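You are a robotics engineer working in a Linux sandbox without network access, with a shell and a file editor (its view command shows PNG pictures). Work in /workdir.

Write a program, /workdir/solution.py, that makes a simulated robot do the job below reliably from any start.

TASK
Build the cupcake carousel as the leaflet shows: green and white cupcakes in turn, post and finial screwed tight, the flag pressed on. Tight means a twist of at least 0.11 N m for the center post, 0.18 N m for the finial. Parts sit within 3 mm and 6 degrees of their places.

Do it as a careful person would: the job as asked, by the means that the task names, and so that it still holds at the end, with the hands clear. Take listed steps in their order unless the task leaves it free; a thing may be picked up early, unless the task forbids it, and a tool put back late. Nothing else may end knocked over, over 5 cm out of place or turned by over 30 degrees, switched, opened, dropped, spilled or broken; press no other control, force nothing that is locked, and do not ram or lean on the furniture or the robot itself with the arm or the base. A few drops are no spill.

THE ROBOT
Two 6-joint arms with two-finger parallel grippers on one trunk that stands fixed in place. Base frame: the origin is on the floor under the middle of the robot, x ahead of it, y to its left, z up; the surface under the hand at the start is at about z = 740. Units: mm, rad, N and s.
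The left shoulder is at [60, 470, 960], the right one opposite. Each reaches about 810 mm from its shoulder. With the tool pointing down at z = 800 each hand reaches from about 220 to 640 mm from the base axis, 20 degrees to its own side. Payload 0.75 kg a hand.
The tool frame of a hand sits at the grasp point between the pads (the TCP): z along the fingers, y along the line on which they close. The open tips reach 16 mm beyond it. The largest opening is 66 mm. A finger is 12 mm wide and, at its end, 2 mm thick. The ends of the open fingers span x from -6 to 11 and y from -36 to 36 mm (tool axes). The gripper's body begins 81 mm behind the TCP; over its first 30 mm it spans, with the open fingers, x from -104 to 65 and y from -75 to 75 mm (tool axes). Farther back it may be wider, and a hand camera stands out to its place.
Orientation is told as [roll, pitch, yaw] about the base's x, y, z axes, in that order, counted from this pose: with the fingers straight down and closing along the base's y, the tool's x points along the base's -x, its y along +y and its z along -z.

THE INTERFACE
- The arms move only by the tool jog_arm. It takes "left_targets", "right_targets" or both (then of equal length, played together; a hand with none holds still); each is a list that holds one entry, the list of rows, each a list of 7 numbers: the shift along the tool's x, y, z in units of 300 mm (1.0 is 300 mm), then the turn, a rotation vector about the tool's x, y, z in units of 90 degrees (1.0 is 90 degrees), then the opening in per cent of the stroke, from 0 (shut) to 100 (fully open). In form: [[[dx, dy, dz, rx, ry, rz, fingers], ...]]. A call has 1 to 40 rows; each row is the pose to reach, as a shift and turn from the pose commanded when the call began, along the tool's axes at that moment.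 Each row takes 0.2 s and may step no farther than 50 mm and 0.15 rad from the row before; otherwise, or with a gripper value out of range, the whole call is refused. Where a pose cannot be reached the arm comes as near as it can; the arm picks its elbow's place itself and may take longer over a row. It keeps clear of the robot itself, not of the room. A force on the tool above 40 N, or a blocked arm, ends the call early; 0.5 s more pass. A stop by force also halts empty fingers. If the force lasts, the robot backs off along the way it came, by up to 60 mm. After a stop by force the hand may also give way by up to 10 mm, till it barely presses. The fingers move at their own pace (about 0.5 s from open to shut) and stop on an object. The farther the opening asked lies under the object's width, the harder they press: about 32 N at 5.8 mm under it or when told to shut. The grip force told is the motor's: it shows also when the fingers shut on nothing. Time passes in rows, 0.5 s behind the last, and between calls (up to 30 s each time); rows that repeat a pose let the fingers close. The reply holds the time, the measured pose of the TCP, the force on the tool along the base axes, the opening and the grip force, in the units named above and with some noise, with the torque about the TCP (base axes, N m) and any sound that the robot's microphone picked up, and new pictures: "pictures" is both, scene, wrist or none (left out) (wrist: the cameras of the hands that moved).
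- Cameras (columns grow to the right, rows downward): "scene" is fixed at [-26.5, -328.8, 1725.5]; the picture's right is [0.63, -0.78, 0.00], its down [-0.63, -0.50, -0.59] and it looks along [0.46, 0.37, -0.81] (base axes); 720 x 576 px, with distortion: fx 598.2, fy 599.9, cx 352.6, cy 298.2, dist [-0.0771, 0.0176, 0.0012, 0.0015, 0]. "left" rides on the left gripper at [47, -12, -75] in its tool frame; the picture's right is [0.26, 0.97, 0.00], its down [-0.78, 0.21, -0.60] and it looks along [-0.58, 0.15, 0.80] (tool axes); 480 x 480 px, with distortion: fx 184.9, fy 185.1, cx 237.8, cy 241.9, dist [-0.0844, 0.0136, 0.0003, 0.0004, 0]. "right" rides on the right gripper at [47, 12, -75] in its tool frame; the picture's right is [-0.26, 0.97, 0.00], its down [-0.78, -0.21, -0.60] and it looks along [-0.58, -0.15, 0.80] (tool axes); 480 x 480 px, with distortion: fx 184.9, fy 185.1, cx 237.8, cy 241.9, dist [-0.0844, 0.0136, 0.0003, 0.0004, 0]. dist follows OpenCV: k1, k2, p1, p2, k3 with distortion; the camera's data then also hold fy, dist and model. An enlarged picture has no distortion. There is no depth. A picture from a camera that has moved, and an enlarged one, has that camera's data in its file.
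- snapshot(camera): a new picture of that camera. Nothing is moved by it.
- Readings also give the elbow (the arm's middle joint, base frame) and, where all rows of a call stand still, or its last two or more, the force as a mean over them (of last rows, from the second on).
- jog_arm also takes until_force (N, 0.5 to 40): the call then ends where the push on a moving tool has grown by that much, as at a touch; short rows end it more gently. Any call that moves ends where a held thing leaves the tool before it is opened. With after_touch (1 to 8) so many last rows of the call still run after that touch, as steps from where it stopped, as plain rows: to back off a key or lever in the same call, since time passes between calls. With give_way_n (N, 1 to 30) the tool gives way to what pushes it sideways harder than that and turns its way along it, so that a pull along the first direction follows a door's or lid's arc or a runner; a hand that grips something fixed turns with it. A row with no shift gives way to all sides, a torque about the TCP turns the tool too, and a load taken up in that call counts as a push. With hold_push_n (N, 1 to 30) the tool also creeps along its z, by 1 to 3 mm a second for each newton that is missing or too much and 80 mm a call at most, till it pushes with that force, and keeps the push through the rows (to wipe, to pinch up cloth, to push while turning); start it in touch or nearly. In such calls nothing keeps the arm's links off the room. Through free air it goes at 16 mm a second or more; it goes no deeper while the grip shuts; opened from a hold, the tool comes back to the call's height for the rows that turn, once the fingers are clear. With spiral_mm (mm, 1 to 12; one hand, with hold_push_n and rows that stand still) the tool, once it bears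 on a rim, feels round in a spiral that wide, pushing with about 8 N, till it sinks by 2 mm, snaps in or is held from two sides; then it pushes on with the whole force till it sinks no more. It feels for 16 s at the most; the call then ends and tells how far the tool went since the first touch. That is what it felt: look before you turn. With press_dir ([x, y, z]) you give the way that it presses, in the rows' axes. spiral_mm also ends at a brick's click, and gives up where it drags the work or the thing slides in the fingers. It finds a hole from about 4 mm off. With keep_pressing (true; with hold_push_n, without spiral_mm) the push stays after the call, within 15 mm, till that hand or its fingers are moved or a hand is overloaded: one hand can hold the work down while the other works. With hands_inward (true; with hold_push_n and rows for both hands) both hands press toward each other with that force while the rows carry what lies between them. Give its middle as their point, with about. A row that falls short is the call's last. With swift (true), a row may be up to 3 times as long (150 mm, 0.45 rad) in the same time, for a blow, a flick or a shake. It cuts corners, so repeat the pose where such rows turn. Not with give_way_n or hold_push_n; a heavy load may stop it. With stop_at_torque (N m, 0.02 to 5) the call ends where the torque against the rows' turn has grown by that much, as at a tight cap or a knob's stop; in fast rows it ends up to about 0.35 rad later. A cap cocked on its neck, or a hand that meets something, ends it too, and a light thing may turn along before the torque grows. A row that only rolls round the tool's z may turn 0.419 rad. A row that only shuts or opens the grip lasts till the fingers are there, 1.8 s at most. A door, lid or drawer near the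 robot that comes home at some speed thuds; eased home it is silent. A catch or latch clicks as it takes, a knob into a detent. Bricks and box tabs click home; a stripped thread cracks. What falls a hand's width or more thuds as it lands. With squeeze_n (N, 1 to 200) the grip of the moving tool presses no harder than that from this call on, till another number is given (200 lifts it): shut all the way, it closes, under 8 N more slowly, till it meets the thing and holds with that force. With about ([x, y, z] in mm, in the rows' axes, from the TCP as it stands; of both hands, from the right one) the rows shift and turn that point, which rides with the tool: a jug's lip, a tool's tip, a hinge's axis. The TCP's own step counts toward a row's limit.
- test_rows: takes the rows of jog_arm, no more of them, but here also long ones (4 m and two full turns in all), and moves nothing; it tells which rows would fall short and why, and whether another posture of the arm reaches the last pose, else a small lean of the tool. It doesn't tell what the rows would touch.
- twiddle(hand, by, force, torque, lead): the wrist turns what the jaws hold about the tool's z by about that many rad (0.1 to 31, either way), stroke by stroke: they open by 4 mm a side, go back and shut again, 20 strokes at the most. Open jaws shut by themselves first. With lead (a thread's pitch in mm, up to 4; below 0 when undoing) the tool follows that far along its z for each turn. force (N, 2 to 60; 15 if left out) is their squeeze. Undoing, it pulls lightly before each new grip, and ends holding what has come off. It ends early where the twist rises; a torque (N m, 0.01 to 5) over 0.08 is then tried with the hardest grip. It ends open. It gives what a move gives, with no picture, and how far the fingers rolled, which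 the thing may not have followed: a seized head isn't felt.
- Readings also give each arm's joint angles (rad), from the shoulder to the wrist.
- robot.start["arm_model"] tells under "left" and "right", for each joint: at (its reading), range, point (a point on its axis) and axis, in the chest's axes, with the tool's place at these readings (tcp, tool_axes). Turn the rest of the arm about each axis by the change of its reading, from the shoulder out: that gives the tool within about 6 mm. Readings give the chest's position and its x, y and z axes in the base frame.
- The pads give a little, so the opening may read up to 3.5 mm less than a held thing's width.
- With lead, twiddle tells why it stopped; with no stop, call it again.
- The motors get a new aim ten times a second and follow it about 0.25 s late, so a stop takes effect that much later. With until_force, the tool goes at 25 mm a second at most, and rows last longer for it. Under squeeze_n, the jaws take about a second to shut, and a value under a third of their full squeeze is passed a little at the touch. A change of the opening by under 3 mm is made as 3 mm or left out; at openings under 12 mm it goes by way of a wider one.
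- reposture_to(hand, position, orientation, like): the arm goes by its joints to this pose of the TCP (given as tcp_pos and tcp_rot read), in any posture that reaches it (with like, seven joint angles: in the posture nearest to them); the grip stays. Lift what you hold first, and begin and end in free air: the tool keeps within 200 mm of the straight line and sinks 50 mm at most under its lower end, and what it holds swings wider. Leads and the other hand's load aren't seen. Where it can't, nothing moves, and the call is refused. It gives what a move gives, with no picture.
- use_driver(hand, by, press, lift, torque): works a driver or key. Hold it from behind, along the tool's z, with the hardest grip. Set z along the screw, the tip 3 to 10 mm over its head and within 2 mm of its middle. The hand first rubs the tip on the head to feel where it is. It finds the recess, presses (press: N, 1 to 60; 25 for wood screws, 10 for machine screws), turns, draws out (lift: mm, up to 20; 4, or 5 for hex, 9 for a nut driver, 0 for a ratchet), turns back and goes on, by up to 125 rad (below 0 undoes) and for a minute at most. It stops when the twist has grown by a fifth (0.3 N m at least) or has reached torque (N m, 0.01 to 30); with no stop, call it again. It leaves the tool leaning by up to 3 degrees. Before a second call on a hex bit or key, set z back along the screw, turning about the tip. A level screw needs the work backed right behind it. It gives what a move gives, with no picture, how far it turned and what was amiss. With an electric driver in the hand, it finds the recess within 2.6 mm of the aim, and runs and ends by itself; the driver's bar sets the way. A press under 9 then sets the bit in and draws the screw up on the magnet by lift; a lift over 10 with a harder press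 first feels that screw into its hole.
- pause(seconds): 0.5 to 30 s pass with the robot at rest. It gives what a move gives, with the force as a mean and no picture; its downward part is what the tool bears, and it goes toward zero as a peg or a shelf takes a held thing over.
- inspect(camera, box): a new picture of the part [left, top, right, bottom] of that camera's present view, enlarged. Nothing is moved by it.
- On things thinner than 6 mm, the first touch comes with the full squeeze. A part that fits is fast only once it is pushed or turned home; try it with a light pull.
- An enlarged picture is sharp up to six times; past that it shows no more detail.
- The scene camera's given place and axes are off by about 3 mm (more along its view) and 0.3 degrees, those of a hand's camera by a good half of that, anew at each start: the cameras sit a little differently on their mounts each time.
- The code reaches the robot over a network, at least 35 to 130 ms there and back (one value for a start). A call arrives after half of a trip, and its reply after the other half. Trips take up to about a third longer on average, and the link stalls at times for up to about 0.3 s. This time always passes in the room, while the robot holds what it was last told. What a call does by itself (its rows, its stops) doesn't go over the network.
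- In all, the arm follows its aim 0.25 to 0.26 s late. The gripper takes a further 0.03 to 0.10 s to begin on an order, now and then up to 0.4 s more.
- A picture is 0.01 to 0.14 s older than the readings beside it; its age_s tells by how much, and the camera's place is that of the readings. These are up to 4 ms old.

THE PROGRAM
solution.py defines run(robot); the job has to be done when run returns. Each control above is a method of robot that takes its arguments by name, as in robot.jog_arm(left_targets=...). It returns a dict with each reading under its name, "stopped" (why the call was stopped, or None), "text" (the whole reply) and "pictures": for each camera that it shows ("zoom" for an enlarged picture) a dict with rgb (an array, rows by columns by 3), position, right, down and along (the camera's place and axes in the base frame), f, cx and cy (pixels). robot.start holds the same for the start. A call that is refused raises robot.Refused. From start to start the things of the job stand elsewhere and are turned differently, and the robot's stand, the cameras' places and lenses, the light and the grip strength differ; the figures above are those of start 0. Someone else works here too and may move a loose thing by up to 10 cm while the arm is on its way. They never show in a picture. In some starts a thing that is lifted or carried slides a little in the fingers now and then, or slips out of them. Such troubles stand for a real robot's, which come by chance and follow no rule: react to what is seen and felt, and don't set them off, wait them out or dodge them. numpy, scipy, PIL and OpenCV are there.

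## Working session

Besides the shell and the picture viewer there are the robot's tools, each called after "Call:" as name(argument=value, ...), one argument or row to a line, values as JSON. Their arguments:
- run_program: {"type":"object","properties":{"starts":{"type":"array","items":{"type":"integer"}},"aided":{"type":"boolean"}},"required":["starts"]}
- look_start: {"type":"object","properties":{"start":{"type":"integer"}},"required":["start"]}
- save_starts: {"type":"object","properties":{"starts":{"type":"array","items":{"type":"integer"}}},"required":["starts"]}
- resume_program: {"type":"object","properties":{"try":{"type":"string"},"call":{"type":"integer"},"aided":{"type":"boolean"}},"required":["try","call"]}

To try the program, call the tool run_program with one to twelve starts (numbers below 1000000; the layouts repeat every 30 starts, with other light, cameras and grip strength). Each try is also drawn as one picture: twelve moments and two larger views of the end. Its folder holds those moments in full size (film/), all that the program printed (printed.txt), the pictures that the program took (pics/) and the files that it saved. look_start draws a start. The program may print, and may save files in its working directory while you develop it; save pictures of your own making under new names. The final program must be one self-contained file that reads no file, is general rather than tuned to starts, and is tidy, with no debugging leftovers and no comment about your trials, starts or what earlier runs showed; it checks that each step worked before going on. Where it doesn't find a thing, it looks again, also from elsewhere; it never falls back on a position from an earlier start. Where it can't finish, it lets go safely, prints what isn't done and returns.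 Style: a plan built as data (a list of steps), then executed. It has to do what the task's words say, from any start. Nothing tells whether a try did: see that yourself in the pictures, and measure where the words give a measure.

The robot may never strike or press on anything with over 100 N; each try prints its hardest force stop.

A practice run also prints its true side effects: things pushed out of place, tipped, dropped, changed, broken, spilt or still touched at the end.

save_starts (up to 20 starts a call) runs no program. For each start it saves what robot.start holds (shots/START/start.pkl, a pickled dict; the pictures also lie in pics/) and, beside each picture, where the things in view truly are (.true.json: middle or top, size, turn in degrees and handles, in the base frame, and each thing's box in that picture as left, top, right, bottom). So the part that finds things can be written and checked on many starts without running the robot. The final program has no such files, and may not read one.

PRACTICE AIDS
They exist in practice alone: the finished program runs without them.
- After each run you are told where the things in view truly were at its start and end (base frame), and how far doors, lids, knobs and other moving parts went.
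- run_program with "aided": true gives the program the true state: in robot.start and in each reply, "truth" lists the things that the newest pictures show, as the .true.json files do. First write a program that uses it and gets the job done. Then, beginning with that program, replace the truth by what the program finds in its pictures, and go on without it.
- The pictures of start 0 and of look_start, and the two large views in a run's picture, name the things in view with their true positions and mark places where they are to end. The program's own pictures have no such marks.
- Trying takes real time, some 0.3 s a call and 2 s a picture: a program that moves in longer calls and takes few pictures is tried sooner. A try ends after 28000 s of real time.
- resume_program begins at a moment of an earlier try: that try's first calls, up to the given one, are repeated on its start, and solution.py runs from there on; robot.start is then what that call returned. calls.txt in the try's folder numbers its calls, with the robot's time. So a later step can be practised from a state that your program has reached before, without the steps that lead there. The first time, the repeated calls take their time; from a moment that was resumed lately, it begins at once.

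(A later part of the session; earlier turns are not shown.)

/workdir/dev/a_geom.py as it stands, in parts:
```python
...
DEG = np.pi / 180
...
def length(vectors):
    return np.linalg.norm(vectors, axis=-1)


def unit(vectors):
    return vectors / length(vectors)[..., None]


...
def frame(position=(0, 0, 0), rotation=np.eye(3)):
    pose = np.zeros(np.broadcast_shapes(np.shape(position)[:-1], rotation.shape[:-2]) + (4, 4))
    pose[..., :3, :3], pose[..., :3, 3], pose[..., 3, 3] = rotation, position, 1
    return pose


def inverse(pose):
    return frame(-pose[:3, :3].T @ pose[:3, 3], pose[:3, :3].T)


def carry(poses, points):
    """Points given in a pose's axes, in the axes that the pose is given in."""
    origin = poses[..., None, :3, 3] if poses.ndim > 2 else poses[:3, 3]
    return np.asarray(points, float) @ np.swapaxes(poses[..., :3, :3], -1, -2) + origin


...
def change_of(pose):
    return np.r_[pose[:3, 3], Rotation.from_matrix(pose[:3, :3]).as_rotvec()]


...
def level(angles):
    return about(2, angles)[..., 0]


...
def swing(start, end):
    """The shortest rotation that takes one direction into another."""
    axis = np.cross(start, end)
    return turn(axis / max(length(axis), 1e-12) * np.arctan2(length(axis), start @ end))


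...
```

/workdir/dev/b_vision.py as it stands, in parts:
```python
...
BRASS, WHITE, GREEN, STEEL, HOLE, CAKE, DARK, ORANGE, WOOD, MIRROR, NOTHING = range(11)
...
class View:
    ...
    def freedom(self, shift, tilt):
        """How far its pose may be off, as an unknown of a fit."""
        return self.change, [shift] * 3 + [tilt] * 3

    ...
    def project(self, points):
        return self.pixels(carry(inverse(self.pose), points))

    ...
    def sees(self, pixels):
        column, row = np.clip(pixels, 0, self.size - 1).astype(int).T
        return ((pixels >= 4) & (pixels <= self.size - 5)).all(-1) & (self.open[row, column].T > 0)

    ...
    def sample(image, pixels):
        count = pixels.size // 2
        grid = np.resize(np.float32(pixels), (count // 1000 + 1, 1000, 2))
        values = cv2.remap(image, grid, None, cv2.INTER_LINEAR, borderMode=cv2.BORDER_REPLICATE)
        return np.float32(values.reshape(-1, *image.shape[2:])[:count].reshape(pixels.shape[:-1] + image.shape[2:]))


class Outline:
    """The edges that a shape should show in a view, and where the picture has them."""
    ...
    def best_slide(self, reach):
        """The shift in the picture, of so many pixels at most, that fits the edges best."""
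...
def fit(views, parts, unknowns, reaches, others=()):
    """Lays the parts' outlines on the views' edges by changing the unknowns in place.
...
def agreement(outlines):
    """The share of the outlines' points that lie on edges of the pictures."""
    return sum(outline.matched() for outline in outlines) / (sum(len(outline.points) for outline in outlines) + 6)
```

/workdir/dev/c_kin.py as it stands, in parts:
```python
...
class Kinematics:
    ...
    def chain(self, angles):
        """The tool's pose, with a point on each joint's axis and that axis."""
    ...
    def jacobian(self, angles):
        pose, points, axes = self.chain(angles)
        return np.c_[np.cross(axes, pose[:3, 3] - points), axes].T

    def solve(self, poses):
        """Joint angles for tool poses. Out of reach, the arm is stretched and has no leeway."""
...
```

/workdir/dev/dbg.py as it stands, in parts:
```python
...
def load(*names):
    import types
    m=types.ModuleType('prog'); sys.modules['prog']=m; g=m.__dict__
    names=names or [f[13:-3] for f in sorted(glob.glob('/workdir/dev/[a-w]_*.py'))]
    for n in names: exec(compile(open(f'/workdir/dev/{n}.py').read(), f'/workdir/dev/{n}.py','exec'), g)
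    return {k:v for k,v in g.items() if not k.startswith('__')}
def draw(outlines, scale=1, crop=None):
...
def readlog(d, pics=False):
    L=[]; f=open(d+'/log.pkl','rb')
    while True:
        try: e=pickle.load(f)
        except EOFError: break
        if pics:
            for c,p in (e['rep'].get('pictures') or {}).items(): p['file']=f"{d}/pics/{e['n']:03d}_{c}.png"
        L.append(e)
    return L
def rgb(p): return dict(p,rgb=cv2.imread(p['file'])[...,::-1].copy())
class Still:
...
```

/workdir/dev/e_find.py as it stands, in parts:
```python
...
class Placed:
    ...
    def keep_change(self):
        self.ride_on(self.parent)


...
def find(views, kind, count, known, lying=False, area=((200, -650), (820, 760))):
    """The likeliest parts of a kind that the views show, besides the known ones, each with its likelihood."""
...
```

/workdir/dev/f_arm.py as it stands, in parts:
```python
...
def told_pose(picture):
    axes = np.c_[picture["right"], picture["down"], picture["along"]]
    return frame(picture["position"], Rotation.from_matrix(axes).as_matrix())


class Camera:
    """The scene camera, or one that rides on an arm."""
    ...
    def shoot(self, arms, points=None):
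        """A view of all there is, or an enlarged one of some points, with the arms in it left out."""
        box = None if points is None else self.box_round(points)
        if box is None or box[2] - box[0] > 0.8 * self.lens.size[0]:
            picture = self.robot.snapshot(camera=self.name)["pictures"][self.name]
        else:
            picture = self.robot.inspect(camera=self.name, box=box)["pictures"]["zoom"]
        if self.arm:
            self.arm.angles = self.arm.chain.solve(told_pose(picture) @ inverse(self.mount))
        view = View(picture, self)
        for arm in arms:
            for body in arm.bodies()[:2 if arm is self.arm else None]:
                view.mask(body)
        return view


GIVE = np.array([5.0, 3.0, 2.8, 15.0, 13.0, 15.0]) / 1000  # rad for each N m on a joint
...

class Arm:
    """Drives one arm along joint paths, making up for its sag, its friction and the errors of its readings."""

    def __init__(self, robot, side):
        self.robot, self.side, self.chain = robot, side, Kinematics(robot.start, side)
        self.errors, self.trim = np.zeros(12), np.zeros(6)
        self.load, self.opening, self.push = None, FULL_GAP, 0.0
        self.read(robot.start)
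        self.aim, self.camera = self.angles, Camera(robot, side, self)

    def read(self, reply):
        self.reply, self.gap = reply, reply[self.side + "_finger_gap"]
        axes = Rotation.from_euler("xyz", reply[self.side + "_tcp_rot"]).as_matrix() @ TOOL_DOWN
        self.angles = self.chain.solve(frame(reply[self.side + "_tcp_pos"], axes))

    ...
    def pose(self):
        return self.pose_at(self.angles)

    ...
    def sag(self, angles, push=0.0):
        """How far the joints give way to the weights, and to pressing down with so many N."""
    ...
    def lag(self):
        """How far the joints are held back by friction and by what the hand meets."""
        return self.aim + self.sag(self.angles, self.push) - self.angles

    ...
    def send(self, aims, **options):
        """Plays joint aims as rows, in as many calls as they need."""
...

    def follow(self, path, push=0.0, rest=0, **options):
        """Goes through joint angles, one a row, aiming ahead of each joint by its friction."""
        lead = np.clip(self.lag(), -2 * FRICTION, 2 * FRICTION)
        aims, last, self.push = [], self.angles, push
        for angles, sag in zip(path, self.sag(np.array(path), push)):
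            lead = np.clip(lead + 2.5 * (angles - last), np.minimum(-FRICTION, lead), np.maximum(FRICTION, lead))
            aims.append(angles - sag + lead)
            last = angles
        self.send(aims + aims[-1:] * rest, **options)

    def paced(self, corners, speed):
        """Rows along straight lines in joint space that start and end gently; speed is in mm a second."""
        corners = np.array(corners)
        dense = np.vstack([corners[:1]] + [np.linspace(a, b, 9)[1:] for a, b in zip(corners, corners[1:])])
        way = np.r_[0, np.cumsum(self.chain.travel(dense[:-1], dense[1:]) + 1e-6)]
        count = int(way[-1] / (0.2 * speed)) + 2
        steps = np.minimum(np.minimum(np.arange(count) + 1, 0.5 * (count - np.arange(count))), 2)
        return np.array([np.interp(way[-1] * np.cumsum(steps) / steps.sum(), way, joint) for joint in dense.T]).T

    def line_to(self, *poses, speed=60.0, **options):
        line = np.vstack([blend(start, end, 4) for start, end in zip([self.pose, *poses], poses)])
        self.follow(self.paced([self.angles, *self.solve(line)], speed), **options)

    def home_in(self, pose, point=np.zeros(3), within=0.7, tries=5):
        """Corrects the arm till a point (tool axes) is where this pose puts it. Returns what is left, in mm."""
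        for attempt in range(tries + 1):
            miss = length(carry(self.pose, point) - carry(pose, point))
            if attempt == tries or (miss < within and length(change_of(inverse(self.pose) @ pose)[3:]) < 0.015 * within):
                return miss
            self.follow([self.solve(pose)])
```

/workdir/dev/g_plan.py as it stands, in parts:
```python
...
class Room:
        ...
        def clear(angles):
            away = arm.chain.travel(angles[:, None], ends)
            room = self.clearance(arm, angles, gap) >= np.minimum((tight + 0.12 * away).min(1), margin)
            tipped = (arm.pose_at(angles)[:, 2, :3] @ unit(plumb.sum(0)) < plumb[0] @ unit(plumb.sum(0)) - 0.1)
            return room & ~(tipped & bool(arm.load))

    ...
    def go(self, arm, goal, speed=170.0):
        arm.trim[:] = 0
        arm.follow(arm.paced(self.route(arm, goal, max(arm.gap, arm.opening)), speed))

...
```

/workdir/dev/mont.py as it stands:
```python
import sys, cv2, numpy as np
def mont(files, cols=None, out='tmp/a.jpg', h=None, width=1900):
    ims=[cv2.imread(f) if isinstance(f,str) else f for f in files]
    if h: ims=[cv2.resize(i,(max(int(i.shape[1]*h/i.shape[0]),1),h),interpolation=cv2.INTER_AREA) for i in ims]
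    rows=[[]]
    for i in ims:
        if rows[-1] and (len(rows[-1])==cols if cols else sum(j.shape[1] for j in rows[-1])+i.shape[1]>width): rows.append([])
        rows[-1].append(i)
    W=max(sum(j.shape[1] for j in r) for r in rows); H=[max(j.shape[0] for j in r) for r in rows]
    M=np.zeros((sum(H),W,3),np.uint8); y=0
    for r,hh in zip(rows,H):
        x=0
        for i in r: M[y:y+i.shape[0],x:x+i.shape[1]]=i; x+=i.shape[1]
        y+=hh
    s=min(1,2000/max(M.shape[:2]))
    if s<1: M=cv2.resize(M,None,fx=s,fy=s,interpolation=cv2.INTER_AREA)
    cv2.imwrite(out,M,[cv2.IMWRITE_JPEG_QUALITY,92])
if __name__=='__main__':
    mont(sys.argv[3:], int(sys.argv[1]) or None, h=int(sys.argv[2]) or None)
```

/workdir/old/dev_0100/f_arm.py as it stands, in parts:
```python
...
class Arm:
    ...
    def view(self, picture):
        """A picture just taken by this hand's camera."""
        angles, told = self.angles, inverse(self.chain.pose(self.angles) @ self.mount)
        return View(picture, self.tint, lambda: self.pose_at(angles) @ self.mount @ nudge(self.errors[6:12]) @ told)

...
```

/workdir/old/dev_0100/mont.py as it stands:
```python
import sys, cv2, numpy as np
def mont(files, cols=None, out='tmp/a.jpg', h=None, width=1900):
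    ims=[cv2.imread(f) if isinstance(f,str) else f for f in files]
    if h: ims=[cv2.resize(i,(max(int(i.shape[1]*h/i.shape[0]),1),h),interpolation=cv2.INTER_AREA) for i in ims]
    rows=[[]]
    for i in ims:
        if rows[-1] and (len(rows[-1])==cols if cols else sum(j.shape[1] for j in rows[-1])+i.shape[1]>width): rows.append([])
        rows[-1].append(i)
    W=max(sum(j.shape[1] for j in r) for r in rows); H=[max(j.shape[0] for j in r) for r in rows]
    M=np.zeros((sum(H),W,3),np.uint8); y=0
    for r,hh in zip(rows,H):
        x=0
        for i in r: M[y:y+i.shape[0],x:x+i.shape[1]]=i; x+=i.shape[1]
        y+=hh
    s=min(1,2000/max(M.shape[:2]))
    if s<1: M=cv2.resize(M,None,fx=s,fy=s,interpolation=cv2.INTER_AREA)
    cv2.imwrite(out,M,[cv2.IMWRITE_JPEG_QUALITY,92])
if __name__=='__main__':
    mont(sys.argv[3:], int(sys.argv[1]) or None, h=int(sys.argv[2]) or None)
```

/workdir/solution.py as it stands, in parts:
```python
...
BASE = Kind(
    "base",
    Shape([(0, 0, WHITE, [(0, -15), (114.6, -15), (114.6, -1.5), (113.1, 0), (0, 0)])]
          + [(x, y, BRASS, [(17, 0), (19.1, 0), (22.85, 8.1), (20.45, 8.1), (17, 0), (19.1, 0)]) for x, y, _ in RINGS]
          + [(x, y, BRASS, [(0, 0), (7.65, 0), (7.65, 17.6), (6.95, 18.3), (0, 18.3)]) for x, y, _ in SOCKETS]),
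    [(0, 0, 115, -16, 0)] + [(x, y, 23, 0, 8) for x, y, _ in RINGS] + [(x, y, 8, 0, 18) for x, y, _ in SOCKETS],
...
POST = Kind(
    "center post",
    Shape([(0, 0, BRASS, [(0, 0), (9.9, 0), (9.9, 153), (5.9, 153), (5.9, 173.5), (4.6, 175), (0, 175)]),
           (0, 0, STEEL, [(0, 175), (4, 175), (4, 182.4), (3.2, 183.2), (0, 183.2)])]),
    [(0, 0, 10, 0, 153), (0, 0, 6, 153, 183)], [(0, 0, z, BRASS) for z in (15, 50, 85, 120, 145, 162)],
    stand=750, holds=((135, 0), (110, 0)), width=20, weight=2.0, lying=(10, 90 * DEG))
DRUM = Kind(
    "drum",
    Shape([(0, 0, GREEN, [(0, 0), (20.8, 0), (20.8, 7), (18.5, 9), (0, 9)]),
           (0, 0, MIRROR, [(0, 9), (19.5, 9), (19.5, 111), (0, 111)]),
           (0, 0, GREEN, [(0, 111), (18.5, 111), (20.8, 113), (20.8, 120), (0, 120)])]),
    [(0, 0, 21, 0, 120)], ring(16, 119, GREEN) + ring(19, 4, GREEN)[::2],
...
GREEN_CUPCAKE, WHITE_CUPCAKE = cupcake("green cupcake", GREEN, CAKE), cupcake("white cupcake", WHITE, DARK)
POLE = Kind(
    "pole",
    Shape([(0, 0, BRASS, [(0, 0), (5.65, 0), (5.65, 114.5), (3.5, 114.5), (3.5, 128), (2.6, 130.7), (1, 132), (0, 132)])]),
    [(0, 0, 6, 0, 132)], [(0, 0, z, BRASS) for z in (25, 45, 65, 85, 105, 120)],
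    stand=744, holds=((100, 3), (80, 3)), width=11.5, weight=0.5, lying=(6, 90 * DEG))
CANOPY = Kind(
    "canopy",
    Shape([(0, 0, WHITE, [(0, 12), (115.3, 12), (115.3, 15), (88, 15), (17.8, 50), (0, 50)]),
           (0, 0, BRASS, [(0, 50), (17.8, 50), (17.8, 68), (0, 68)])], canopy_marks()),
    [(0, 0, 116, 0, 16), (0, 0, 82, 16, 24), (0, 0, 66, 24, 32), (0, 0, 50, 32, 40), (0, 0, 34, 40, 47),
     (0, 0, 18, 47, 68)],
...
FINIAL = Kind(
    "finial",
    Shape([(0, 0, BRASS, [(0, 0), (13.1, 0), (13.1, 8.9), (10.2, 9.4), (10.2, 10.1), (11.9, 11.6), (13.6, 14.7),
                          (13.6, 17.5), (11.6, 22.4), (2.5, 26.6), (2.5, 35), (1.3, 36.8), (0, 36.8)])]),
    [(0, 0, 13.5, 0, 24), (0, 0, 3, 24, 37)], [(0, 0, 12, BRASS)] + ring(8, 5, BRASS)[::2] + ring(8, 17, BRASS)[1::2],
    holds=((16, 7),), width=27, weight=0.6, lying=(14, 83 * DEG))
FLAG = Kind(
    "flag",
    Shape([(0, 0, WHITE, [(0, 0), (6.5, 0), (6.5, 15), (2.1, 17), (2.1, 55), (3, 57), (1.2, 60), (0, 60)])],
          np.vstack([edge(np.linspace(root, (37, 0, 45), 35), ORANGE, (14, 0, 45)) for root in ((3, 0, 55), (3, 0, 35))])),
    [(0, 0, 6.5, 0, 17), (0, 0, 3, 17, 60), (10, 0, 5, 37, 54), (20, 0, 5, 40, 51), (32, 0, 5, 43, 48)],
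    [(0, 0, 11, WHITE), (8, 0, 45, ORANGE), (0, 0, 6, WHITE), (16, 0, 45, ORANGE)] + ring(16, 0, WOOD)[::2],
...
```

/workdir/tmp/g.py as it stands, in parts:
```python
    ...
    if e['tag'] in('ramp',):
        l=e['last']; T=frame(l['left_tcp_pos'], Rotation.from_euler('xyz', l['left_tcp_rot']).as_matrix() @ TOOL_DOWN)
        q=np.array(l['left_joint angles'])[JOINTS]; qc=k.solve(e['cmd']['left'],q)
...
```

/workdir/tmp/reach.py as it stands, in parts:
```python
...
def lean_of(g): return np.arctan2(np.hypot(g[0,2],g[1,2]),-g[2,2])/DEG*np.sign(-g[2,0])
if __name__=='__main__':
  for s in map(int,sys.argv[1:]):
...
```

```bash
cd /workdir; cat > tmp/j3.py <<'E'
import sys; sys.path.insert(0,'dev')
from dbg import *
globals().update(load())
np.set_printoptions(precision=2)
D=[]
for di,d in enumerate(sorted(glob.glob('runs/009_*'))):
    L=readlog(d,True); r=Still(L)
    for k,side in enumerate(('left','right')):
        a=Arm(r,side); prev=None
        for i,e in enumerate(L[1:],1):
            if e['name']=='jog_arm' and side+'_targets' in e['kw']:
                a.read(e['rep']); q=a.angles; sag=a.sag(q); aim=e['aims'][k][0]; later=q*np.nan
                if i+1<len(L) and side in (L[i+1]['rep'].get('pictures') or {}):
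                    later=a.chain.solve(told_pose(L[i+1]['rep']['pictures'][side])@inverse(a.camera.mount))
                if prev is not None: D.append((1000*(aim+sag-q),1000*(q-prev),sag/GIVE,len(e['kw'][side+'_targets'][0]),2*di+k,1000*(later-q),a.chain.jacobian(q)))
                prev=q
lag,mv,tau,n,who,creep,J=[np.array([x[i] for x in D]) for i in range(7)]
res=np.full(lag.shape,np.nan)
for j in range(6):
  for nm,sel in (('long',n>6),('short',n<=6)):
    ok=sel&(np.abs(mv[:,j])>(40 if nm=='long' else 4)); s=np.sign(mv[ok,j]); t=tau[ok,j]
    M=np.c_[s,s*np.abs(t),t,np.ones(len(s))]; y=lag[ok,j]; w=np.ones(len(y))
    for _ in range(5): c=np.linalg.lstsq(M*w[:,None],y*w,rcond=None)[0]; r=y-M@c; w=1/np.sqrt(1+(r/6)**2)
    per=np.array([np.median((y*s)[who[ok]==u]) for u in range(20) if (who[ok]==u).any()])
    print(j,nm,ok.sum(),'F0,Fk,give,b',c,'sd %.1f'%(1.48*np.median(np.abs(r))),'tau %.2f..%.2f'%(t.min(),t.max()),'F per arm %.1f+-%.1f'%(per.mean(),per.std()),'creep %.1f sd %.1f'%(np.nanmean(creep[ok,j]*s),np.nanstd(creep[ok,j]*s)) if nm=='long' else '')
E
python3 tmp/j3.py
```

```text
0 long 221 F0,Fk,give,b [5.22 0.   0.   0.14] sd 2.7 tau 0.00..0.00 F per arm 5.1+-1.2 creep 0.1 sd 1.5
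0 short 53 F0,Fk,give,b [4.78 0.   0.   0.2 ] sd 2.4 tau 0.00..0.00 F per arm 5.0+-1.5 
1 long 221 F0,Fk,give,b [ 3.82  1.29  0.27 -0.95] sd 3.3 tau -0.84..8.48 F per arm 10.4+-1.2 creep 0.4 sd 1.7
1 short 105 F0,Fk,give,b [ 6.08  0.84  0.23 -1.05] sd 2.4 tau 2.72..8.37 F per arm 11.0+-1.9 
2 long 231 F0,Fk,give,b [15.84 -1.91  0.18 -0.85] sd 4.2 tau 3.11..3.83 F per arm 9.3+-1.5 creep 0.6 sd 2.7
2 short 186 F0,Fk,give,b [ 10.    -0.85   2.66 -11.05] sd 4.1 tau 3.23..3.83 F per arm 6.6+-2.3 
3 long 183 F0,Fk,give,b [2.16 6.06 6.07 0.04] sd 2.4 tau -0.29..0.29 F per arm 2.3+-1.1 creep 0.3 sd 1.3
3 short 257 F0,Fk,give,b [ 0.68  4.04 13.78 -0.21] sd 4.4 tau -0.13..0.15 F per arm 1.3+-1.4 
4 long 229 F0,Fk,give,b [2.09 1.11 2.46 0.3 ] sd 3.5 tau -0.23..0.46 F per arm 2.1+-1.2 creep 0.4 sd 1.9
4 short 257 F0,Fk,give,b [ 3.46 -5.44  3.34  0.82] sd 3.9 tau -0.09..0.46 F per arm 1.0+-1.6 
5 long 220 F0,Fk,give,b [   5.73 1415.01  506.59    0.51] sd 3.7 tau -0.00..0.00 F per arm 6.0+-1.2 creep 0.2 sd 1.9
5 short 233 F0,Fk,give,b [    4.   -1522.37   581.02     0.43] sd 4.9 tau -0.00..0.00 F per arm 3.0+-2.0 
```

```bash
cd /workdir; python3 - <<'E'
p='dev/f_arm.py'; s=open(p).read()
a=s.index('GIVE = '); b=s.index('class Arm')
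s=s[:a]+'''GIVE = np.array([4.0, 3.2, 2.75, 18.0, 15.0, 15.0]) / 1000  # rad for each N m on a joint
FRICTION = np.array([5.1, 4.0, 5.0, 1.8, 1.6, 5.8]) / 1000  # rad by which an unloaded joint trails its aim
NEAR_ENOUGH = np.array([1.2, 1.2, 1.5, 2.5, 2.5, 4.0]) / 1000  # a joint that is off by less is left to stick


'''+s[b:]
a=s.index('    def follow('); b=s.index('    def paced(')
s=s[:a]+'''    def follow(self, path, push=0.0, rest=0, **options):
        """Goes through joint angles, one a row, aiming ahead of each joint by its friction."""
        aims, there, self.push = [], self.angles, push
        for angles, sag in zip(path, self.sag(np.array(path), push)):
            friction = FRICTION + 0.4 * np.abs(sag)
            ahead = angles + friction * np.clip((angles - there) / NEAR_ENOUGH, -1, 1)
            aims.append(ahead - sag - self.drift)
            there = np.clip(there, ahead - friction, ahead + friction)
        self.send(aims + aims[-1:] * rest, **options)
        return self.angles - there

'''+s[b:]
s=s.replace("        self.follow(self.paced([self.angles, *self.solve(line)], speed), **options)","        return self.follow(self.paced([self.angles, *self.solve(line)], speed), **options)")
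a=s.index('    def home_in(')
s=s[:a]+'''    def home_in(self, pose, point=np.zeros(3), within=1.0, tries=4):
        """Corrects the arm till a point (tool axes) is where this pose puts it. Returns what is left, in mm."""
        for attempt in range(tries + 1):
            miss = length(carry(self.pose, point) - carry(pose, point))
            if attempt == tries or (miss < within and length(change_of(inverse(self.pose) @ pose)[3:]) < 0.015 * within):
                return miss
            self.drift = np.clip(self.drift + 0.3 * self.follow([self.solve(pose)]), -0.008, 0.008)
'''
s=s.replace("self.errors, self.trim = np.zeros(12), np.zeros(6)","self.errors, self.trim, self.drift = np.zeros(12), np.zeros(6), np.zeros(6)")
s=s.replace("return self.aim + self.sag(self.angles, self.push) - self.angles","return self.aim + self.sag(self.angles, self.push) + self.drift - self.angles")
open(p,'w').write(s)
p='dev/g_plan.py'; s=open(p).read()
s=s.replace("arm.trim[:] = 0\n","arm.trim[:] = arm.drift[:] = 0\n")
open(p,'w').write(s)
E
cat > tmp/cal.py <<'E'
import sys; sys.path.insert(0,'dev')
from dbg import *
globals().update(load())
def logged(d):
    L=readlog(d,True); r=Still(L); arms=[Arm(r,'left'),Arm(r,'right')]; cams={'scene':Camera(r,'scene'),'left':arms[0].camera,'right':arms[1].camera}
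    V=[];T={}
    for e in L[1:]:
        for t in e['rep'].get('truth') or []: T[t['name'],tuple(t['centre'])]=t
        if 'left_tcp_pos' in e['rep']:
            for a in arms: a.read(e['rep'])
        if e['name'] in('snapshot','inspect'):
            p=rgb(list(e['rep']['pictures'].values())[0]); r.snapshot=lambda camera:dict(pictures={camera:p})
            V.append(cams[e['kw']['camera']].shoot(arms))
    return arms,cams,V,list(T.values())
def take_tint(camera, views, base):
    points=carry(base.pose,[p[:3] for p in BASE.probes if p[3]==WHITE])
    c=np.vstack([v.sample(v.rgb,px[v.sees(px)]) for v in views for px in [v.project(points)] if v.sees(px).any()])
    camera.tint=np.median(c/c[:,1:2],0)
    for v in views: v.maps.clear()
def acquire(view,base):
    o=Outline(view,BASE.shape,inverse(view.pose)@base.pose)
    if len(o.points)<60: return 0
    right,down=o.best_slide(0.17*view.focal[0])/view.focal
    mid=unit(carry(inverse(view.pose),base.pose[:3,3])); 
    view.change[3:]=change_of(frame(rotation=swing(unit(mid/mid[2]+[right,down,0]),mid)))[3:]
    return agreement(fit([view],[base],[view.freedom(8,0.06)],(10,6,3))[:,0])
def calibrate(arms,cams,V):
    base=find(V[:1],BASE,1,[],area=((330,-250),(700,350)))[0][1]
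    sc=[v for v in V if v.camera is cams['scene']]
    take_tint(cams['scene'],sc,base)
    fit(sc,[base],[base.freedom(8)],(4,2)); base.keep_change()
    good=list(sc); out=[]
    for a in arms:
        own=[v for v in V if v.camera is a.camera]
        ag=np.array([acquire(v,base) for v in own]); out.append(ag)
        ok=[v for v,g in zip(own,ag) if g>0.55*ag.max()]; take_tint(a.camera,ok,base); good+=ok
        for v in own:
            if v not in ok: v.change[:]=0
    U=[base.freedom(8,spin=.03),(cams['scene'].errors,[3,3,5,.005,.005,.005])]
    for a in arms: U+=[(a.errors,[.02]*5+[.05,3,3,2,.004,.004,.004]),(a.camera.errors,[1.8,1.8,2.5,.003,.003,.003])]
    O=fit(good,[base],U+[v.freedom(.3,.001) for v in good if v.camera.arm],(6,4,2))
    base.keep_change()
    return base,good,O,out,U
if __name__=='__main__':
  for s in sys.argv[1:]:
    arms,cams,V,T=logged(f'runs/009_start{s}'); t0=time.time()
    base,good,O,out,U=calibrate(arms,cams,V)
    print(s,'%.1fs'%(time.time()-t0),base.pose[:3,3],[t['centre'] for t in T if 'deck' in t['name']],*out,'\n  ',np.array([agreement(o) for o in O]),'\n  ',*[c.tint for c in cams.values()],np.round(1000*arms[0].errors[:6]),np.round(1000*arms[1].errors[:6]))
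  mont([draw(o) for o in O[[1,3,5,6,7,8,11,-1,-3,-5]]],5,h=400)
E
python3 tmp/cal.py 0 1 2 3 5 11 13 14 18 19
```

```text
[ WARN:0@0.264] global loadsave.cpp:275 findDecoder imread_('runs/009_start0/pics/005_scene.png'): can't open/read file: check file path/integrity
Traceback (most recent call last):
  File "/workdir/tmp/cal.py", line 46, in <module>
    arms,cams,V,T=logged(f'runs/009_start{s}'); t0=time.time()
                  ~~~~~~^^^^^^^^^^^^^^^^^^^^^^
  File "/workdir/tmp/cal.py", line 12, in logged
    p=rgb(list(e['rep']['pictures'].values())[0]); r.snapshot=lambda camera:dict(pictures={camera:p})
  File "/workdir/dev/dbg.py", line 32, in rgb
    def rgb(p): return dict(p,rgb=cv2.imread(p['file'])[...,::-1].copy())
                                  ~~~~~~~~~~~~~~~~~~~~~^^^^^^^^^^
TypeError: 'NoneType' object is not subscriptable
```

View /workdir/tmp/a.jpg

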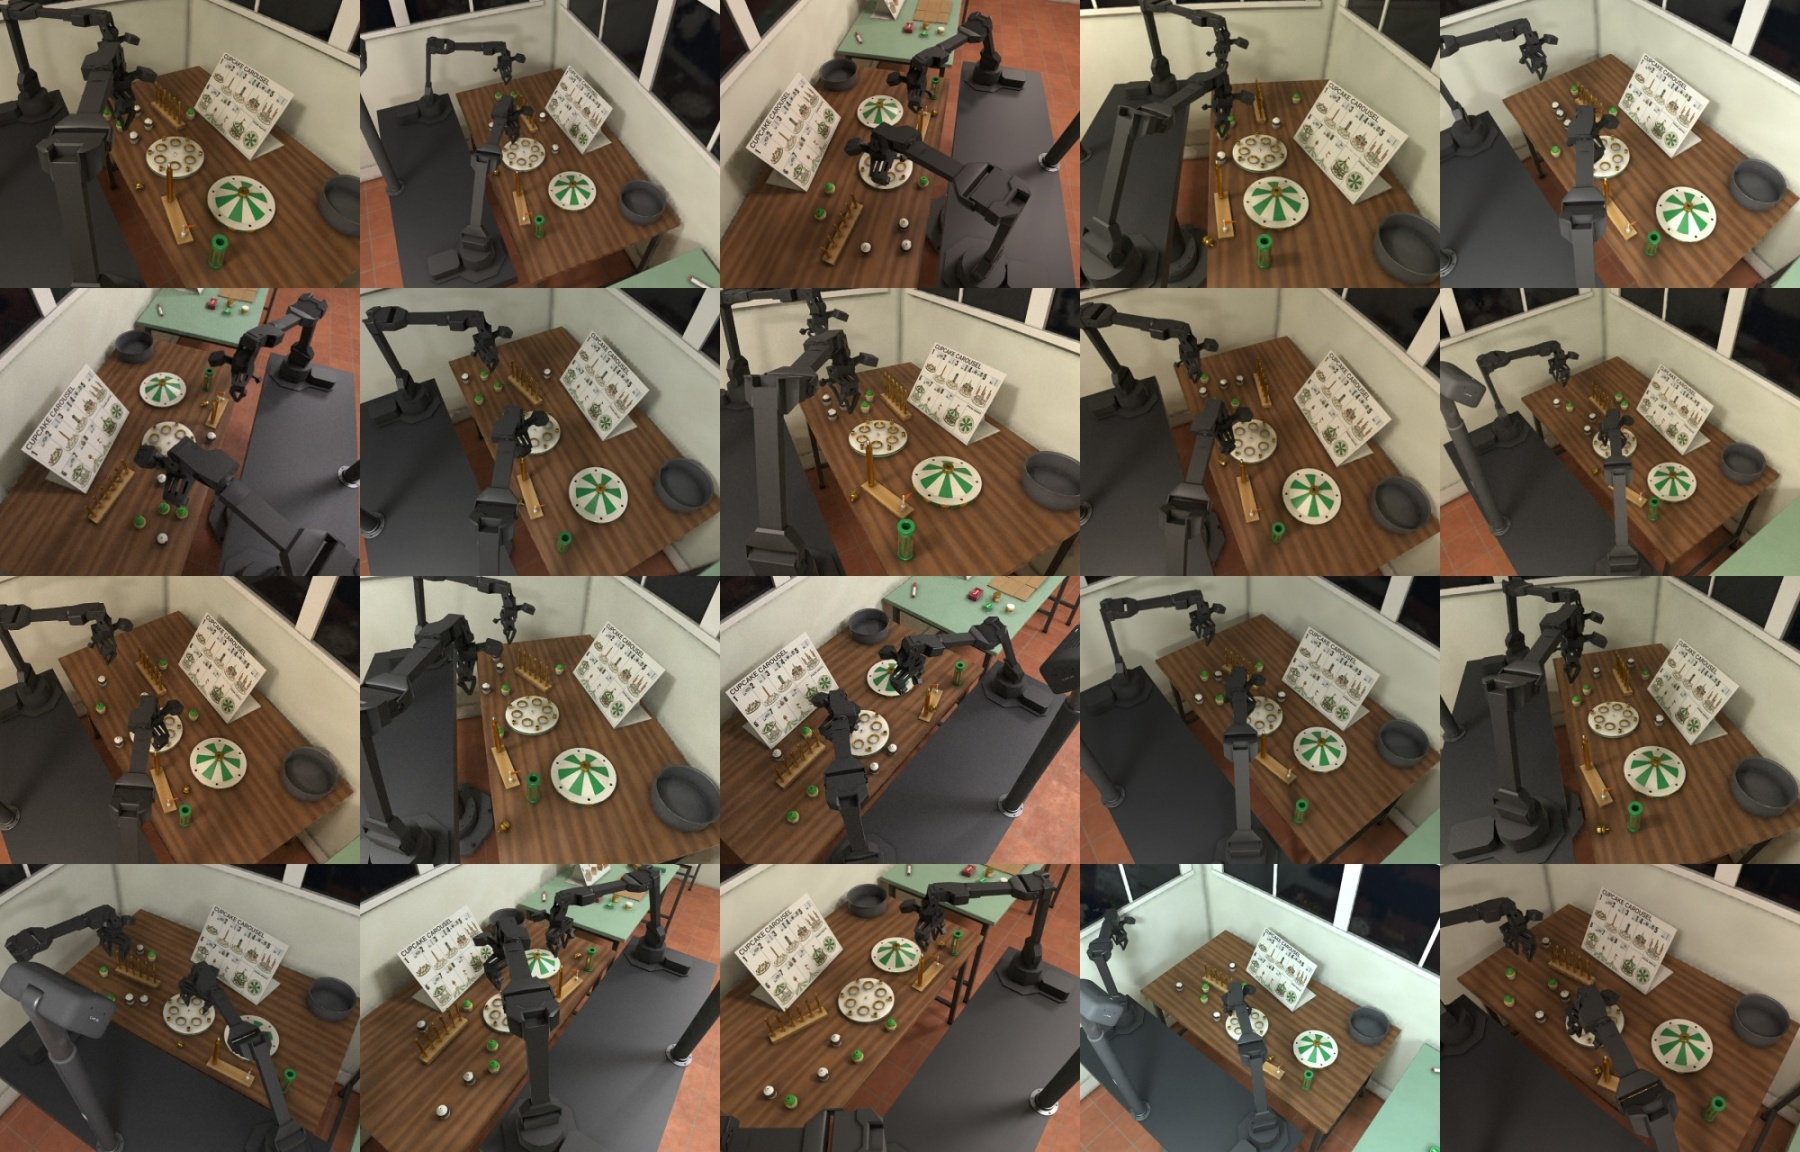

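```bash
cd /workdir; ls runs/009_start0/pics | grep png | tr '\n' ' '; python3 - <<'E'
p='dev/dbg.py'; s=open(p).read()
s=s.replace("L=[]; f=open(d+'/log.pkl','rb')","L=[]; f=open(d+'/log.pkl','rb'); files=sorted(glob.glob(d+'/pics/*.png'))[3:]")
s=s.replace("""p['file']=f"{d}/pics/{e['n']:03d}_{c}.png\"""","""p['file']=f"{d}/pics/000_{c}.png" if e['name']=='start' else (files.pop(0) if files else None)""")
open(p,'w').write(s)
E
python3 tmp/cal.py 0 1 2 3 5 11 13 14 18 19
```

```text
000_left.png 000_right.png 000_scene.png 006_scene.png 007_zoom.png 008_zoom.png 009_zoom.png 010_zoom.png 012_left.png 015_left.png 017_left.png 020_left.png 022_left.png 025_left.png 027_left.png 030_left.png 032_left.png 035_left.png 062_right.png 065_right.png 067_right.png 069_right.png 072_right.png 074_right.png 077_right.png 079_right.png 082_right.png 084_right.png 0 1.3s [446.72 154.02 756.  ] [] [0.65 0.   0.78 0.73 0.83 0.67 0.77 0.73 0.68 0.59] [0.86 0.7  0.79 0.   0.78 0.73 0.75 0.02 0.73 0.76] 
   [0.7  0.86 0.89 0.93 0.89 0.66 0.77 0.78 0.83 0.71 0.77 0.73 0.69 0.62 0.84 0.7  0.78 0.78 0.74 0.77 0.7  0.78] 
   [1.1  1.   0.86] [1.   1.   0.88] [1.02 1.   0.9 ] [-12.   1.   4.  26. -13.   9.] [-23.   0.  -7.  69.  14.   7.]
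1 1.2s [495.8    1.31 756.  ] [] [0.62 0.   0.   0.83 0.69 0.66 0.71 0.67 0.7  0.67] [0.68 0.7  0.7  0.65 0.78 0.   0.64 0.58 0.57 0.56] 
   [0.81 0.85 0.88 0.9  0.95 0.63 0.81 0.7  0.66 0.71 0.6  0.72 0.69 0.66 0.68 0.69 0.65 0.79 0.63 0.59 0.58 0.54] 
   [1.08 1.   0.83] [1.09 1.   0.81] [1.   1.   0.87] [  3.  -5.  -3. -11.  10.  42.] [  3.   1.  -9.  -2.  -1. -36.]
2 1.1s [443.98  51.21 756.  ] [] [0.   0.56 0.67 0.72 0.58 0.   0.8  0.55 0.72 0.59] [0.68 0.48 0.5  0.67 0.   0.   0.56 0.54 0.62 0.63] 
   [0.69 0.9  0.91 0.93 0.93 0.53 0.69 0.68 0.66 0.78 0.58 0.72 0.58 0.67 0.49 0.5  0.67 0.55 0.54 0.61 0.62] 
   [1.06 1.   0.89] [1.07 1.   0.87] [1.02 1.   0.94] [ 18.   8.  -0. -59. -15. -52.] [  7.  -2.  -1. -29.  35. -45.]
3 1.1s [442.65  97.96 756.  ] [] [0.   0.   0.76 0.69 0.68 0.78 0.6  0.58 0.64 0.77] [0.65 0.81 0.76 0.62 0.   0.8  0.75 0.74 0.75 0.  ] 
   [0.69 0.95 0.9  0.88 0.92 0.73 0.71 0.66 0.8  0.58 0.56 0.62 0.76 0.65 0.81 0.78 0.63 0.8  0.74 0.78 0.75] 
   [1.1  1.   0.86] [1.09 1.   0.82] [1.05 1.   0.88] [  8.  -5.   9. -11.  -8.   9.] [  7.   2.   2. -32.  29.   7.]
5 1.3s [496.84 102.64 756.  ] [] [0.   0.5  0.67 0.71 0.   0.77 0.71 0.73 0.54 0.48] [0.7  0.63 0.71 0.73 0.53 0.79 0.74 0.69 0.   0.73] 
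   [0.68 0.89 0.88 0.91 0.89 0.5  0.66 0.69 0.78 0.7  0.74 0.54 0.51 0.71 0.64 0.69 0.73 0.5  0.78 0.76 0.7  0.74] 
   [1.01 1.   0.91] [1.03 1.   0.88] [1.01 1.   0.93] [-14.   3.   6.  35. -16.  47.] [-11.  -5.   1.  54. -26.  36.]
11 1.3s [439.54  99.47 756.  ] [] [0.   0.7  0.61 0.82 0.67 0.77 0.75 0.58 0.7  0.67] [0.58 0.69 0.58 0.7  0.64 0.65 0.73 0.   0.62 0.13] 
   [0.7  0.86 0.89 0.9  0.9  0.71 0.61 0.81 0.68 0.79 0.76 0.64 0.69 0.67 0.56 0.68 0.58 0.7  0.65 0.69 0.74 0.63] 
   [1.1  1.   0.83] [1.   1.   0.94] [1. 1. 1.] [-15.   7.   0.  28.  56. -32.] [  9.   1.   5. -25.  18. -15.]
13 1.2s [448.88  52.02 756.  ] [] [0.   0.   0.7  0.67 0.71 0.74 0.7  0.6  0.73 0.57] [0.66 0.76 0.76 0.   0.75 0.74 0.   0.72 0.74 0.64] 
   [0.67 0.9  0.89 0.86 0.9  0.73 0.67 0.68 0.76 0.69 0.61 0.74 0.55 0.63 0.76 0.76 0.75 0.72 0.72 0.75 0.64] 
   [1.05 1.   0.91] [1.   1.   0.94] [1.03 1.   0.94] [ 12.  -0.  -2. -43. -14. -16.] [ 10.   1.  -4. -25. -16.  -3.]
14 1.2s [496.02  52.11 756.  ] [] [0.   0.51 0.49 0.73 0.   0.7  0.63 0.63 0.64 0.55] [0.71 0.6  0.72 0.74 0.66 0.   0.78 0.72 0.75 0.66] 
   [0.69 0.86 0.91 0.92 0.9  0.51 0.5  0.74 0.67 0.65 0.62 0.67 0.57 0.69 0.62 0.71 0.74 0.64 0.77 0.7  0.75 0.69] 
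   [1.03 1.   0.88] [1.04 1.   0.88] [1.04 1.   0.91] [-7. -1.  3. 19. -2. 25.] [ -5.  -5.   4.  15.   7. -42.]
18 1.3s [546.9  -50.47 756.  ] [] [0.2  0.47 0.58 0.61 0.68 0.66 0.   0.   0.45 0.6 ] [0.68 0.77 0.76 0.8  0.8  0.82 0.76 0.69 0.   0.78] 
   [0.66 0.9  0.86 0.85 0.91 0.48 0.55 0.6  0.66 0.64 0.46 0.58 0.69 0.77 0.77 0.79 0.8  0.79 0.74 0.69 0.77] 
   [1.04 1.   0.89] [1.05 1.   0.88] [1.06 1.   0.88] [  9.  -3.  -1. -14. -27.  -1.] [  6.  -4.   7. -27. -13. -42.]
19 1.2s [493.6   1.8 756. ] [] [0.61 0.   0.   0.71 0.7  0.74 0.66 0.66 0.68 0.6 ] [0.58 0.73 0.74 0.73 0.75 0.66 0.   0.65 0.72 0.61] 
   [0.64 0.89 0.89 0.9  0.91 0.62 0.7  0.71 0.75 0.64 0.69 0.67 0.6  0.57 0.72 0.73 0.72 0.74 0.7  0.66 0.71 0.6 ] 
   [1. 1. 1.] [1.   1.   0.96] [0.98 1.   0.93] [  5.  -4.   3. -33.  36. -71.] [  3.  -1.  -3.   3. -14.  30.]
```

View /workdir/tmp/a.jpg

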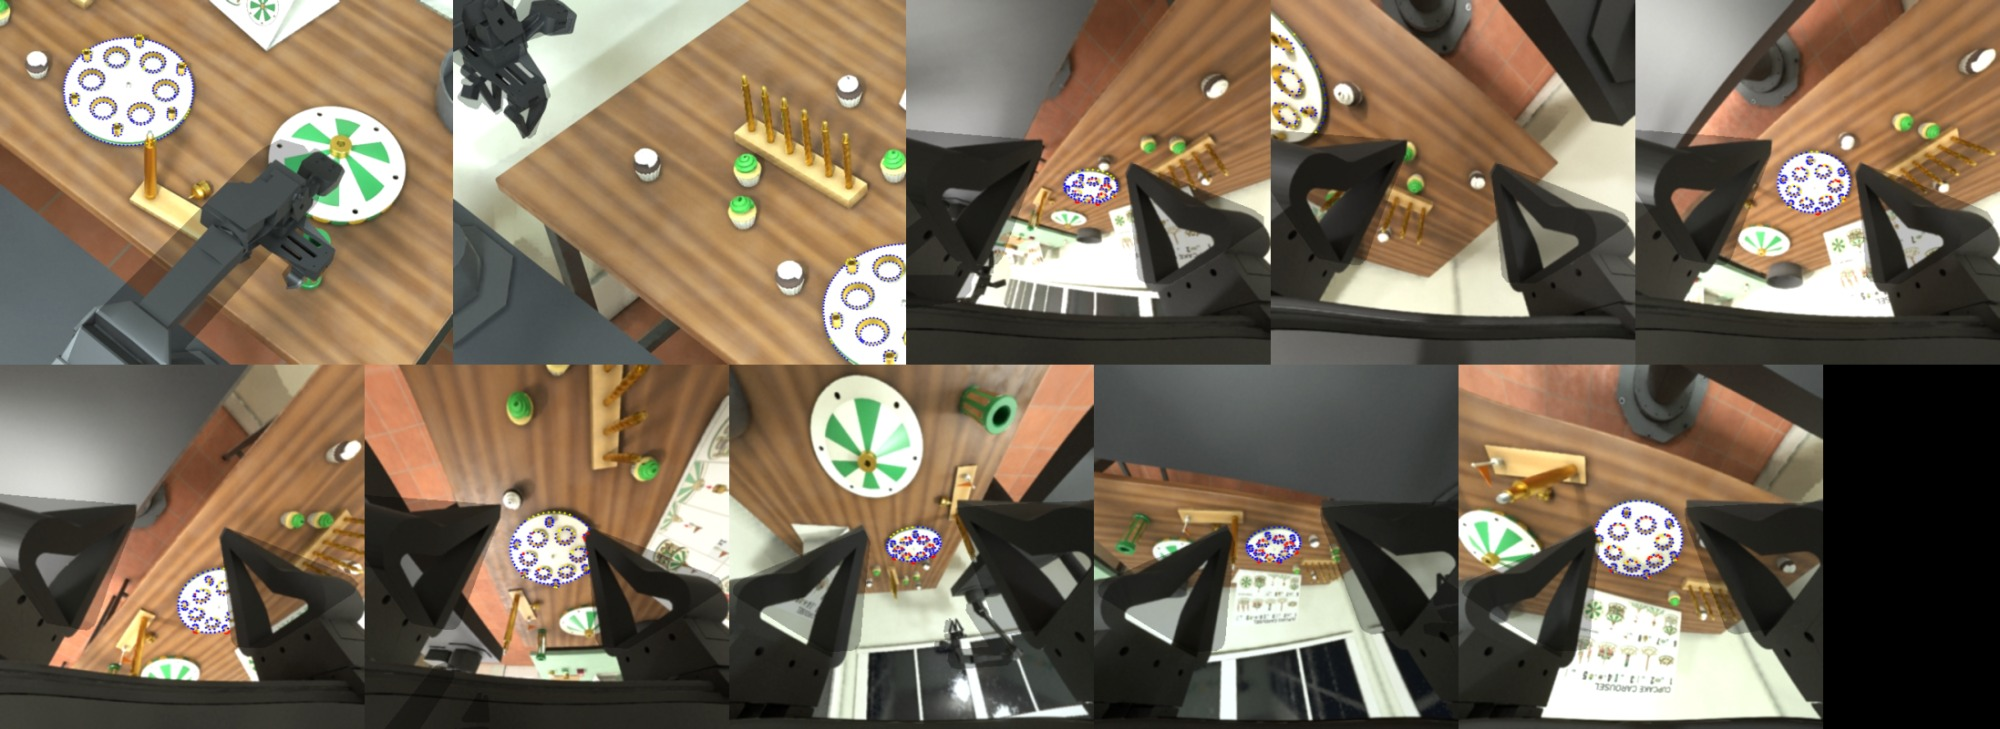

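```bash
cd /workdir; sed -i 's/for body in arm.bodies()\[:2 if arm is self.arm else None\]/for body in arm.bodies()[:3 if arm is self.arm else None]/' dev/f_arm.py
cat > tmp/sur.py <<'E'
import sys; sys.path[:0]=['dev','tmp']
from cal import *
K={'center post':[POST],'mirror drum':[DRUM],'twisted pole':[POLE],'striped canopy':[CANOPY],'finial':[FINIAL],'mini cupcake':[GREEN_CUPCAKE,WHITE_CUPCAKE],'pennant flag':[FLAG]}
def wood(camera,views,base):
    points=carry(base.pose,[135*p+[0,0,-16] for p in level(np.arange(36)*10*DEG)]+[165*p+[0,0,-16] for p in level(np.arange(36)*10*DEG)])
    c=np.vstack([v.sample(v.rgb,px[v.sees(px)]) for v in views for px in [v.project(points)] if v.sees(px).any()])
    return np.median((c+1)/(c[:,1:2]+1),0)
if __name__=='__main__':
  for s in sys.argv[1:]:
    arms,cams,V,T=logged(f'runs/009_start{s}')
    base,good,O,out,U=calibrate(arms,cams,V); t0=time.time()
    print(s,'wood',*[wood(c,[v for v in good if v.camera is c],base) for c in cams.values()],'rel',*[wood(c,[v for v in good if v.camera is c],base)/c.tint for c in cams.values()])
    known=[base]; V=V[1:]
    for kind,n,ly in ((CANOPY,1,0),(DRUM,1,0),(POST,1,0),(GREEN_CUPCAKE,3,0),(WHITE_CUPCAKE,3,0),(POLE,6,0),(FLAG,1,0),(FINIAL,1,1)):
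        f=find(V,kind,n+1,known,ly); o=''
        for sc,p in f:
            mid=carry(p.pose,kind.shape.middle); d=[length(mid[:2]-t['centre'][:2]) for t in T if kind in K.get(t['name'],[])]
            o+=' %.2f/%.0f'%(sc,min(d,default=-1))
        known+=[p for _,p in f[:n]]; print('  ',kind.name[:7],o,end=' |')
    print(' %.0fs'%(time.time()-t0))
E
python3 tmp/sur.py 0 1 2 3 5 > tmp/o1 & python3 tmp/sur.py 11 13 14 18 19 > tmp/o2; wait; cat tmp/o1 tmp/o2
```

```text
0 wood [1.52 1.   0.63] [1.37 1.   0.66] [1.43 1.   0.68] rel [1.39 1.   0.73] [1.36 1.   0.75] [1.39 1.   0.75]
   canopy  0.85/3 |   drum  0.59/4 |   center   0.72/4 0.16/566 |   green c  0.80/3 0.80/3 0.79/4 0.13/717 |   white c  0.63/3 0.59/3 0.10/166 0.07/182 |   pole  0.78/467 0.56/474 0.53/5 0.52/5 0.50/6 0.50/6 0.48/6 |   flag  0.54/-1 0.11/-1 |   finial  0.46/3 0.16/65 | 32s
1 wood [1.5 1.  0.6] [1.48 1.   0.61] [1.47 1.   0.62] rel [1.38 1.   0.72] [1.35 1.   0.75] [1.46 1.   0.72]
   canopy  0.70/1 |   drum  0.38/1 |   center   0.63/0 0.16/528 |   green c  0.74/1 0.72/2 0.55/2 0.08/830 |   white c  0.61/1 0.58/1 0.53/2 0.08/336 |   pole  0.60/421 0.54/3 0.53/2 0.50/426 0.49/2 0.48/3 0.46/1 |   flag  0.51/-1 0.15/-1 |   finial  0.35/2 0.23/138 | 32s
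2 wood [1.45 1.   0.66] [1.44 1.   0.67] [1.41 1.   0.69] rel [1.37 1.   0.75] [1.35 1.   0.77] [1.39 1.   0.73]
   canopy  0.76/3 |   drum  0.37/3 |   center   0.62/2 0.16/565 |   green c  0.75/2 0.63/2 0.63/1 0.06/537 |   white c  0.64/2 0.52/2 0.11/602 0.11/288 |   pole  0.68/466 0.59/458 0.51/2 0.48/2 0.48/2 0.48/2 0.46/2 |   flag  0.49/-1 0.23/-1 |   finial  0.39/1 0.28/492 | 32s
3 wood [1.5  1.   0.67] [1.47 1.   0.62] [1.49 1.   0.63] rel [1.37 1.   0.78] [1.35 1.   0.76] [1.43 1.   0.72]
   canopy  0.64/6 |   drum  0.44/5 |   center   0.70/4 0.14/511 |   green c  0.79/4 0.76/3 0.76/4 0.07/620 |   white c  0.58/3 0.52/3 0.13/369 0.11/401 |   pole  0.75/442 0.72/444 0.60/3 0.59/3 0.58/3 0.58/3 0.57/2 |   flag  0.51/-1 0.17/-1 |   finial  0.44/4 0.31/159 | 32s
5 wood [1.4  1.   0.67] [1.39 1.   0.67] [1.41 1.   0.67] rel [1.39 1.   0.74] [1.34 1.   0.76] [1.4  1.   0.72]
   canopy  0.83/3 |   drum  0.62/2 |   center   0.62/3 0.17/477 |   green c  0.80/1 0.72/0 0.65/3 0.10/827 |   white c  0.65/1 0.57/0 0.53/1 0.14/250 |   pole  0.62/439 0.55/3 0.55/3 0.53/3 0.52/3 0.52/3 0.51/2 |   flag  0.58/-1 0.21/-1 |   finial  0.58/3 0.31/594 | 31s
11 wood [1.52 1.   0.61] [1.33 1.   0.7 ] [1.36 1.   0.68] rel [1.38 1.   0.74] [1.33 1.   0.74] [1.36 1.   0.69]
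   canopy  0.76/6 |   drum  0.54/5 |   center   0.64/5 0.16/453 |   green c  0.75/8 0.73/6 0.50/8 0.04/487 |   white c  0.68/7 0.62/9 0.54/6 0.10/624 |   pole  0.82/431 0.54/6 0.52/7 0.51/6 0.51/6 0.48/6 0.45/7 |   flag  0.48/-1 0.15/-1 |   finial  0.46/5 0.28/706 | 31s
13 wood [1.43 1.   0.69] [1.33 1.   0.73] [1.41 1.   0.69] rel [1.36 1.   0.75] [1.33 1.   0.78] [1.37 1.   0.74]
   canopy  0.75/4 |   drum  0.37/6 |   center   0.72/4 0.18/625 |   green c  0.84/3 0.81/2 0.77/4 0.07/674 |   white c  0.55/4 0.54/4 0.11/332 0.11/771 |   pole  0.73/469 0.65/474 0.64/477 0.58/3 0.58/4 0.56/4 0.54/4 |   flag  0.59/12 0.23/316 |   finial  0.59/5 | 34s
14 wood [1.4  1.   0.66] [1.38 1.   0.68] [1.39 1.   0.69] rel [1.36 1.   0.74] [1.33 1.   0.77] [1.34 1.   0.76]
   canopy  0.79/1 |   drum  0.43/3 |   center   0.67/2 0.16/485 |   green c  0.80/2 0.79/1 0.63/2 0.05/651 |   white c  0.57/0 0.56/2 0.13/643 0.11/354 |   pole  0.60/429 0.58/3 0.56/3 0.55/3 0.54/2 0.52/3 0.47/3 |   flag  0.56/-1 0.17/-1 |   finial  0.47/2 0.20/128 | 31s
18 wood [1.46 1.   0.65] [1.43 1.   0.67] [1.49 1.   0.64] rel [1.4  1.   0.73] [1.36 1.   0.76] [1.41 1.   0.73]
   canopy  0.65/1 |   drum  0.36/1 |   center   0.67/2 0.19/461 |   green c  0.81/1 0.73/1 0.72/3 0.11/597 |   white c  0.61/2 0.55/2 0.49/3 0.12/221 |   pole  0.79/428 0.53/1 0.52/1 0.49/0 0.49/2 0.47/1 0.40/2 |   flag  0.53/-1 0.19/-1 |   finial  0.54/3 0.25/269 | 30s
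19 wood [1.27 1.   0.7 ] [1.35 1.   0.69] [1.31 1.   0.67] rel [1.27 1.   0.7 ] [1.35 1.   0.72] [1.34 1.   0.72]
   canopy  0.73/2 |   drum  0.44/1 |   center   0.69/2 0.20/535 |   green c  0.79/4 0.77/6 0.70/5 0.03/715 |   white c  0.53/5 0.18/789 0.16/790 0.06/203 |   pole  0.70/467 0.58/3 0.57/3 0.55/3 0.52/4 0.51/3 0.49/3 |   flag  0.46/-1 0.25/-1 |   finial  0.48/3 0.26/89 | 30s
```

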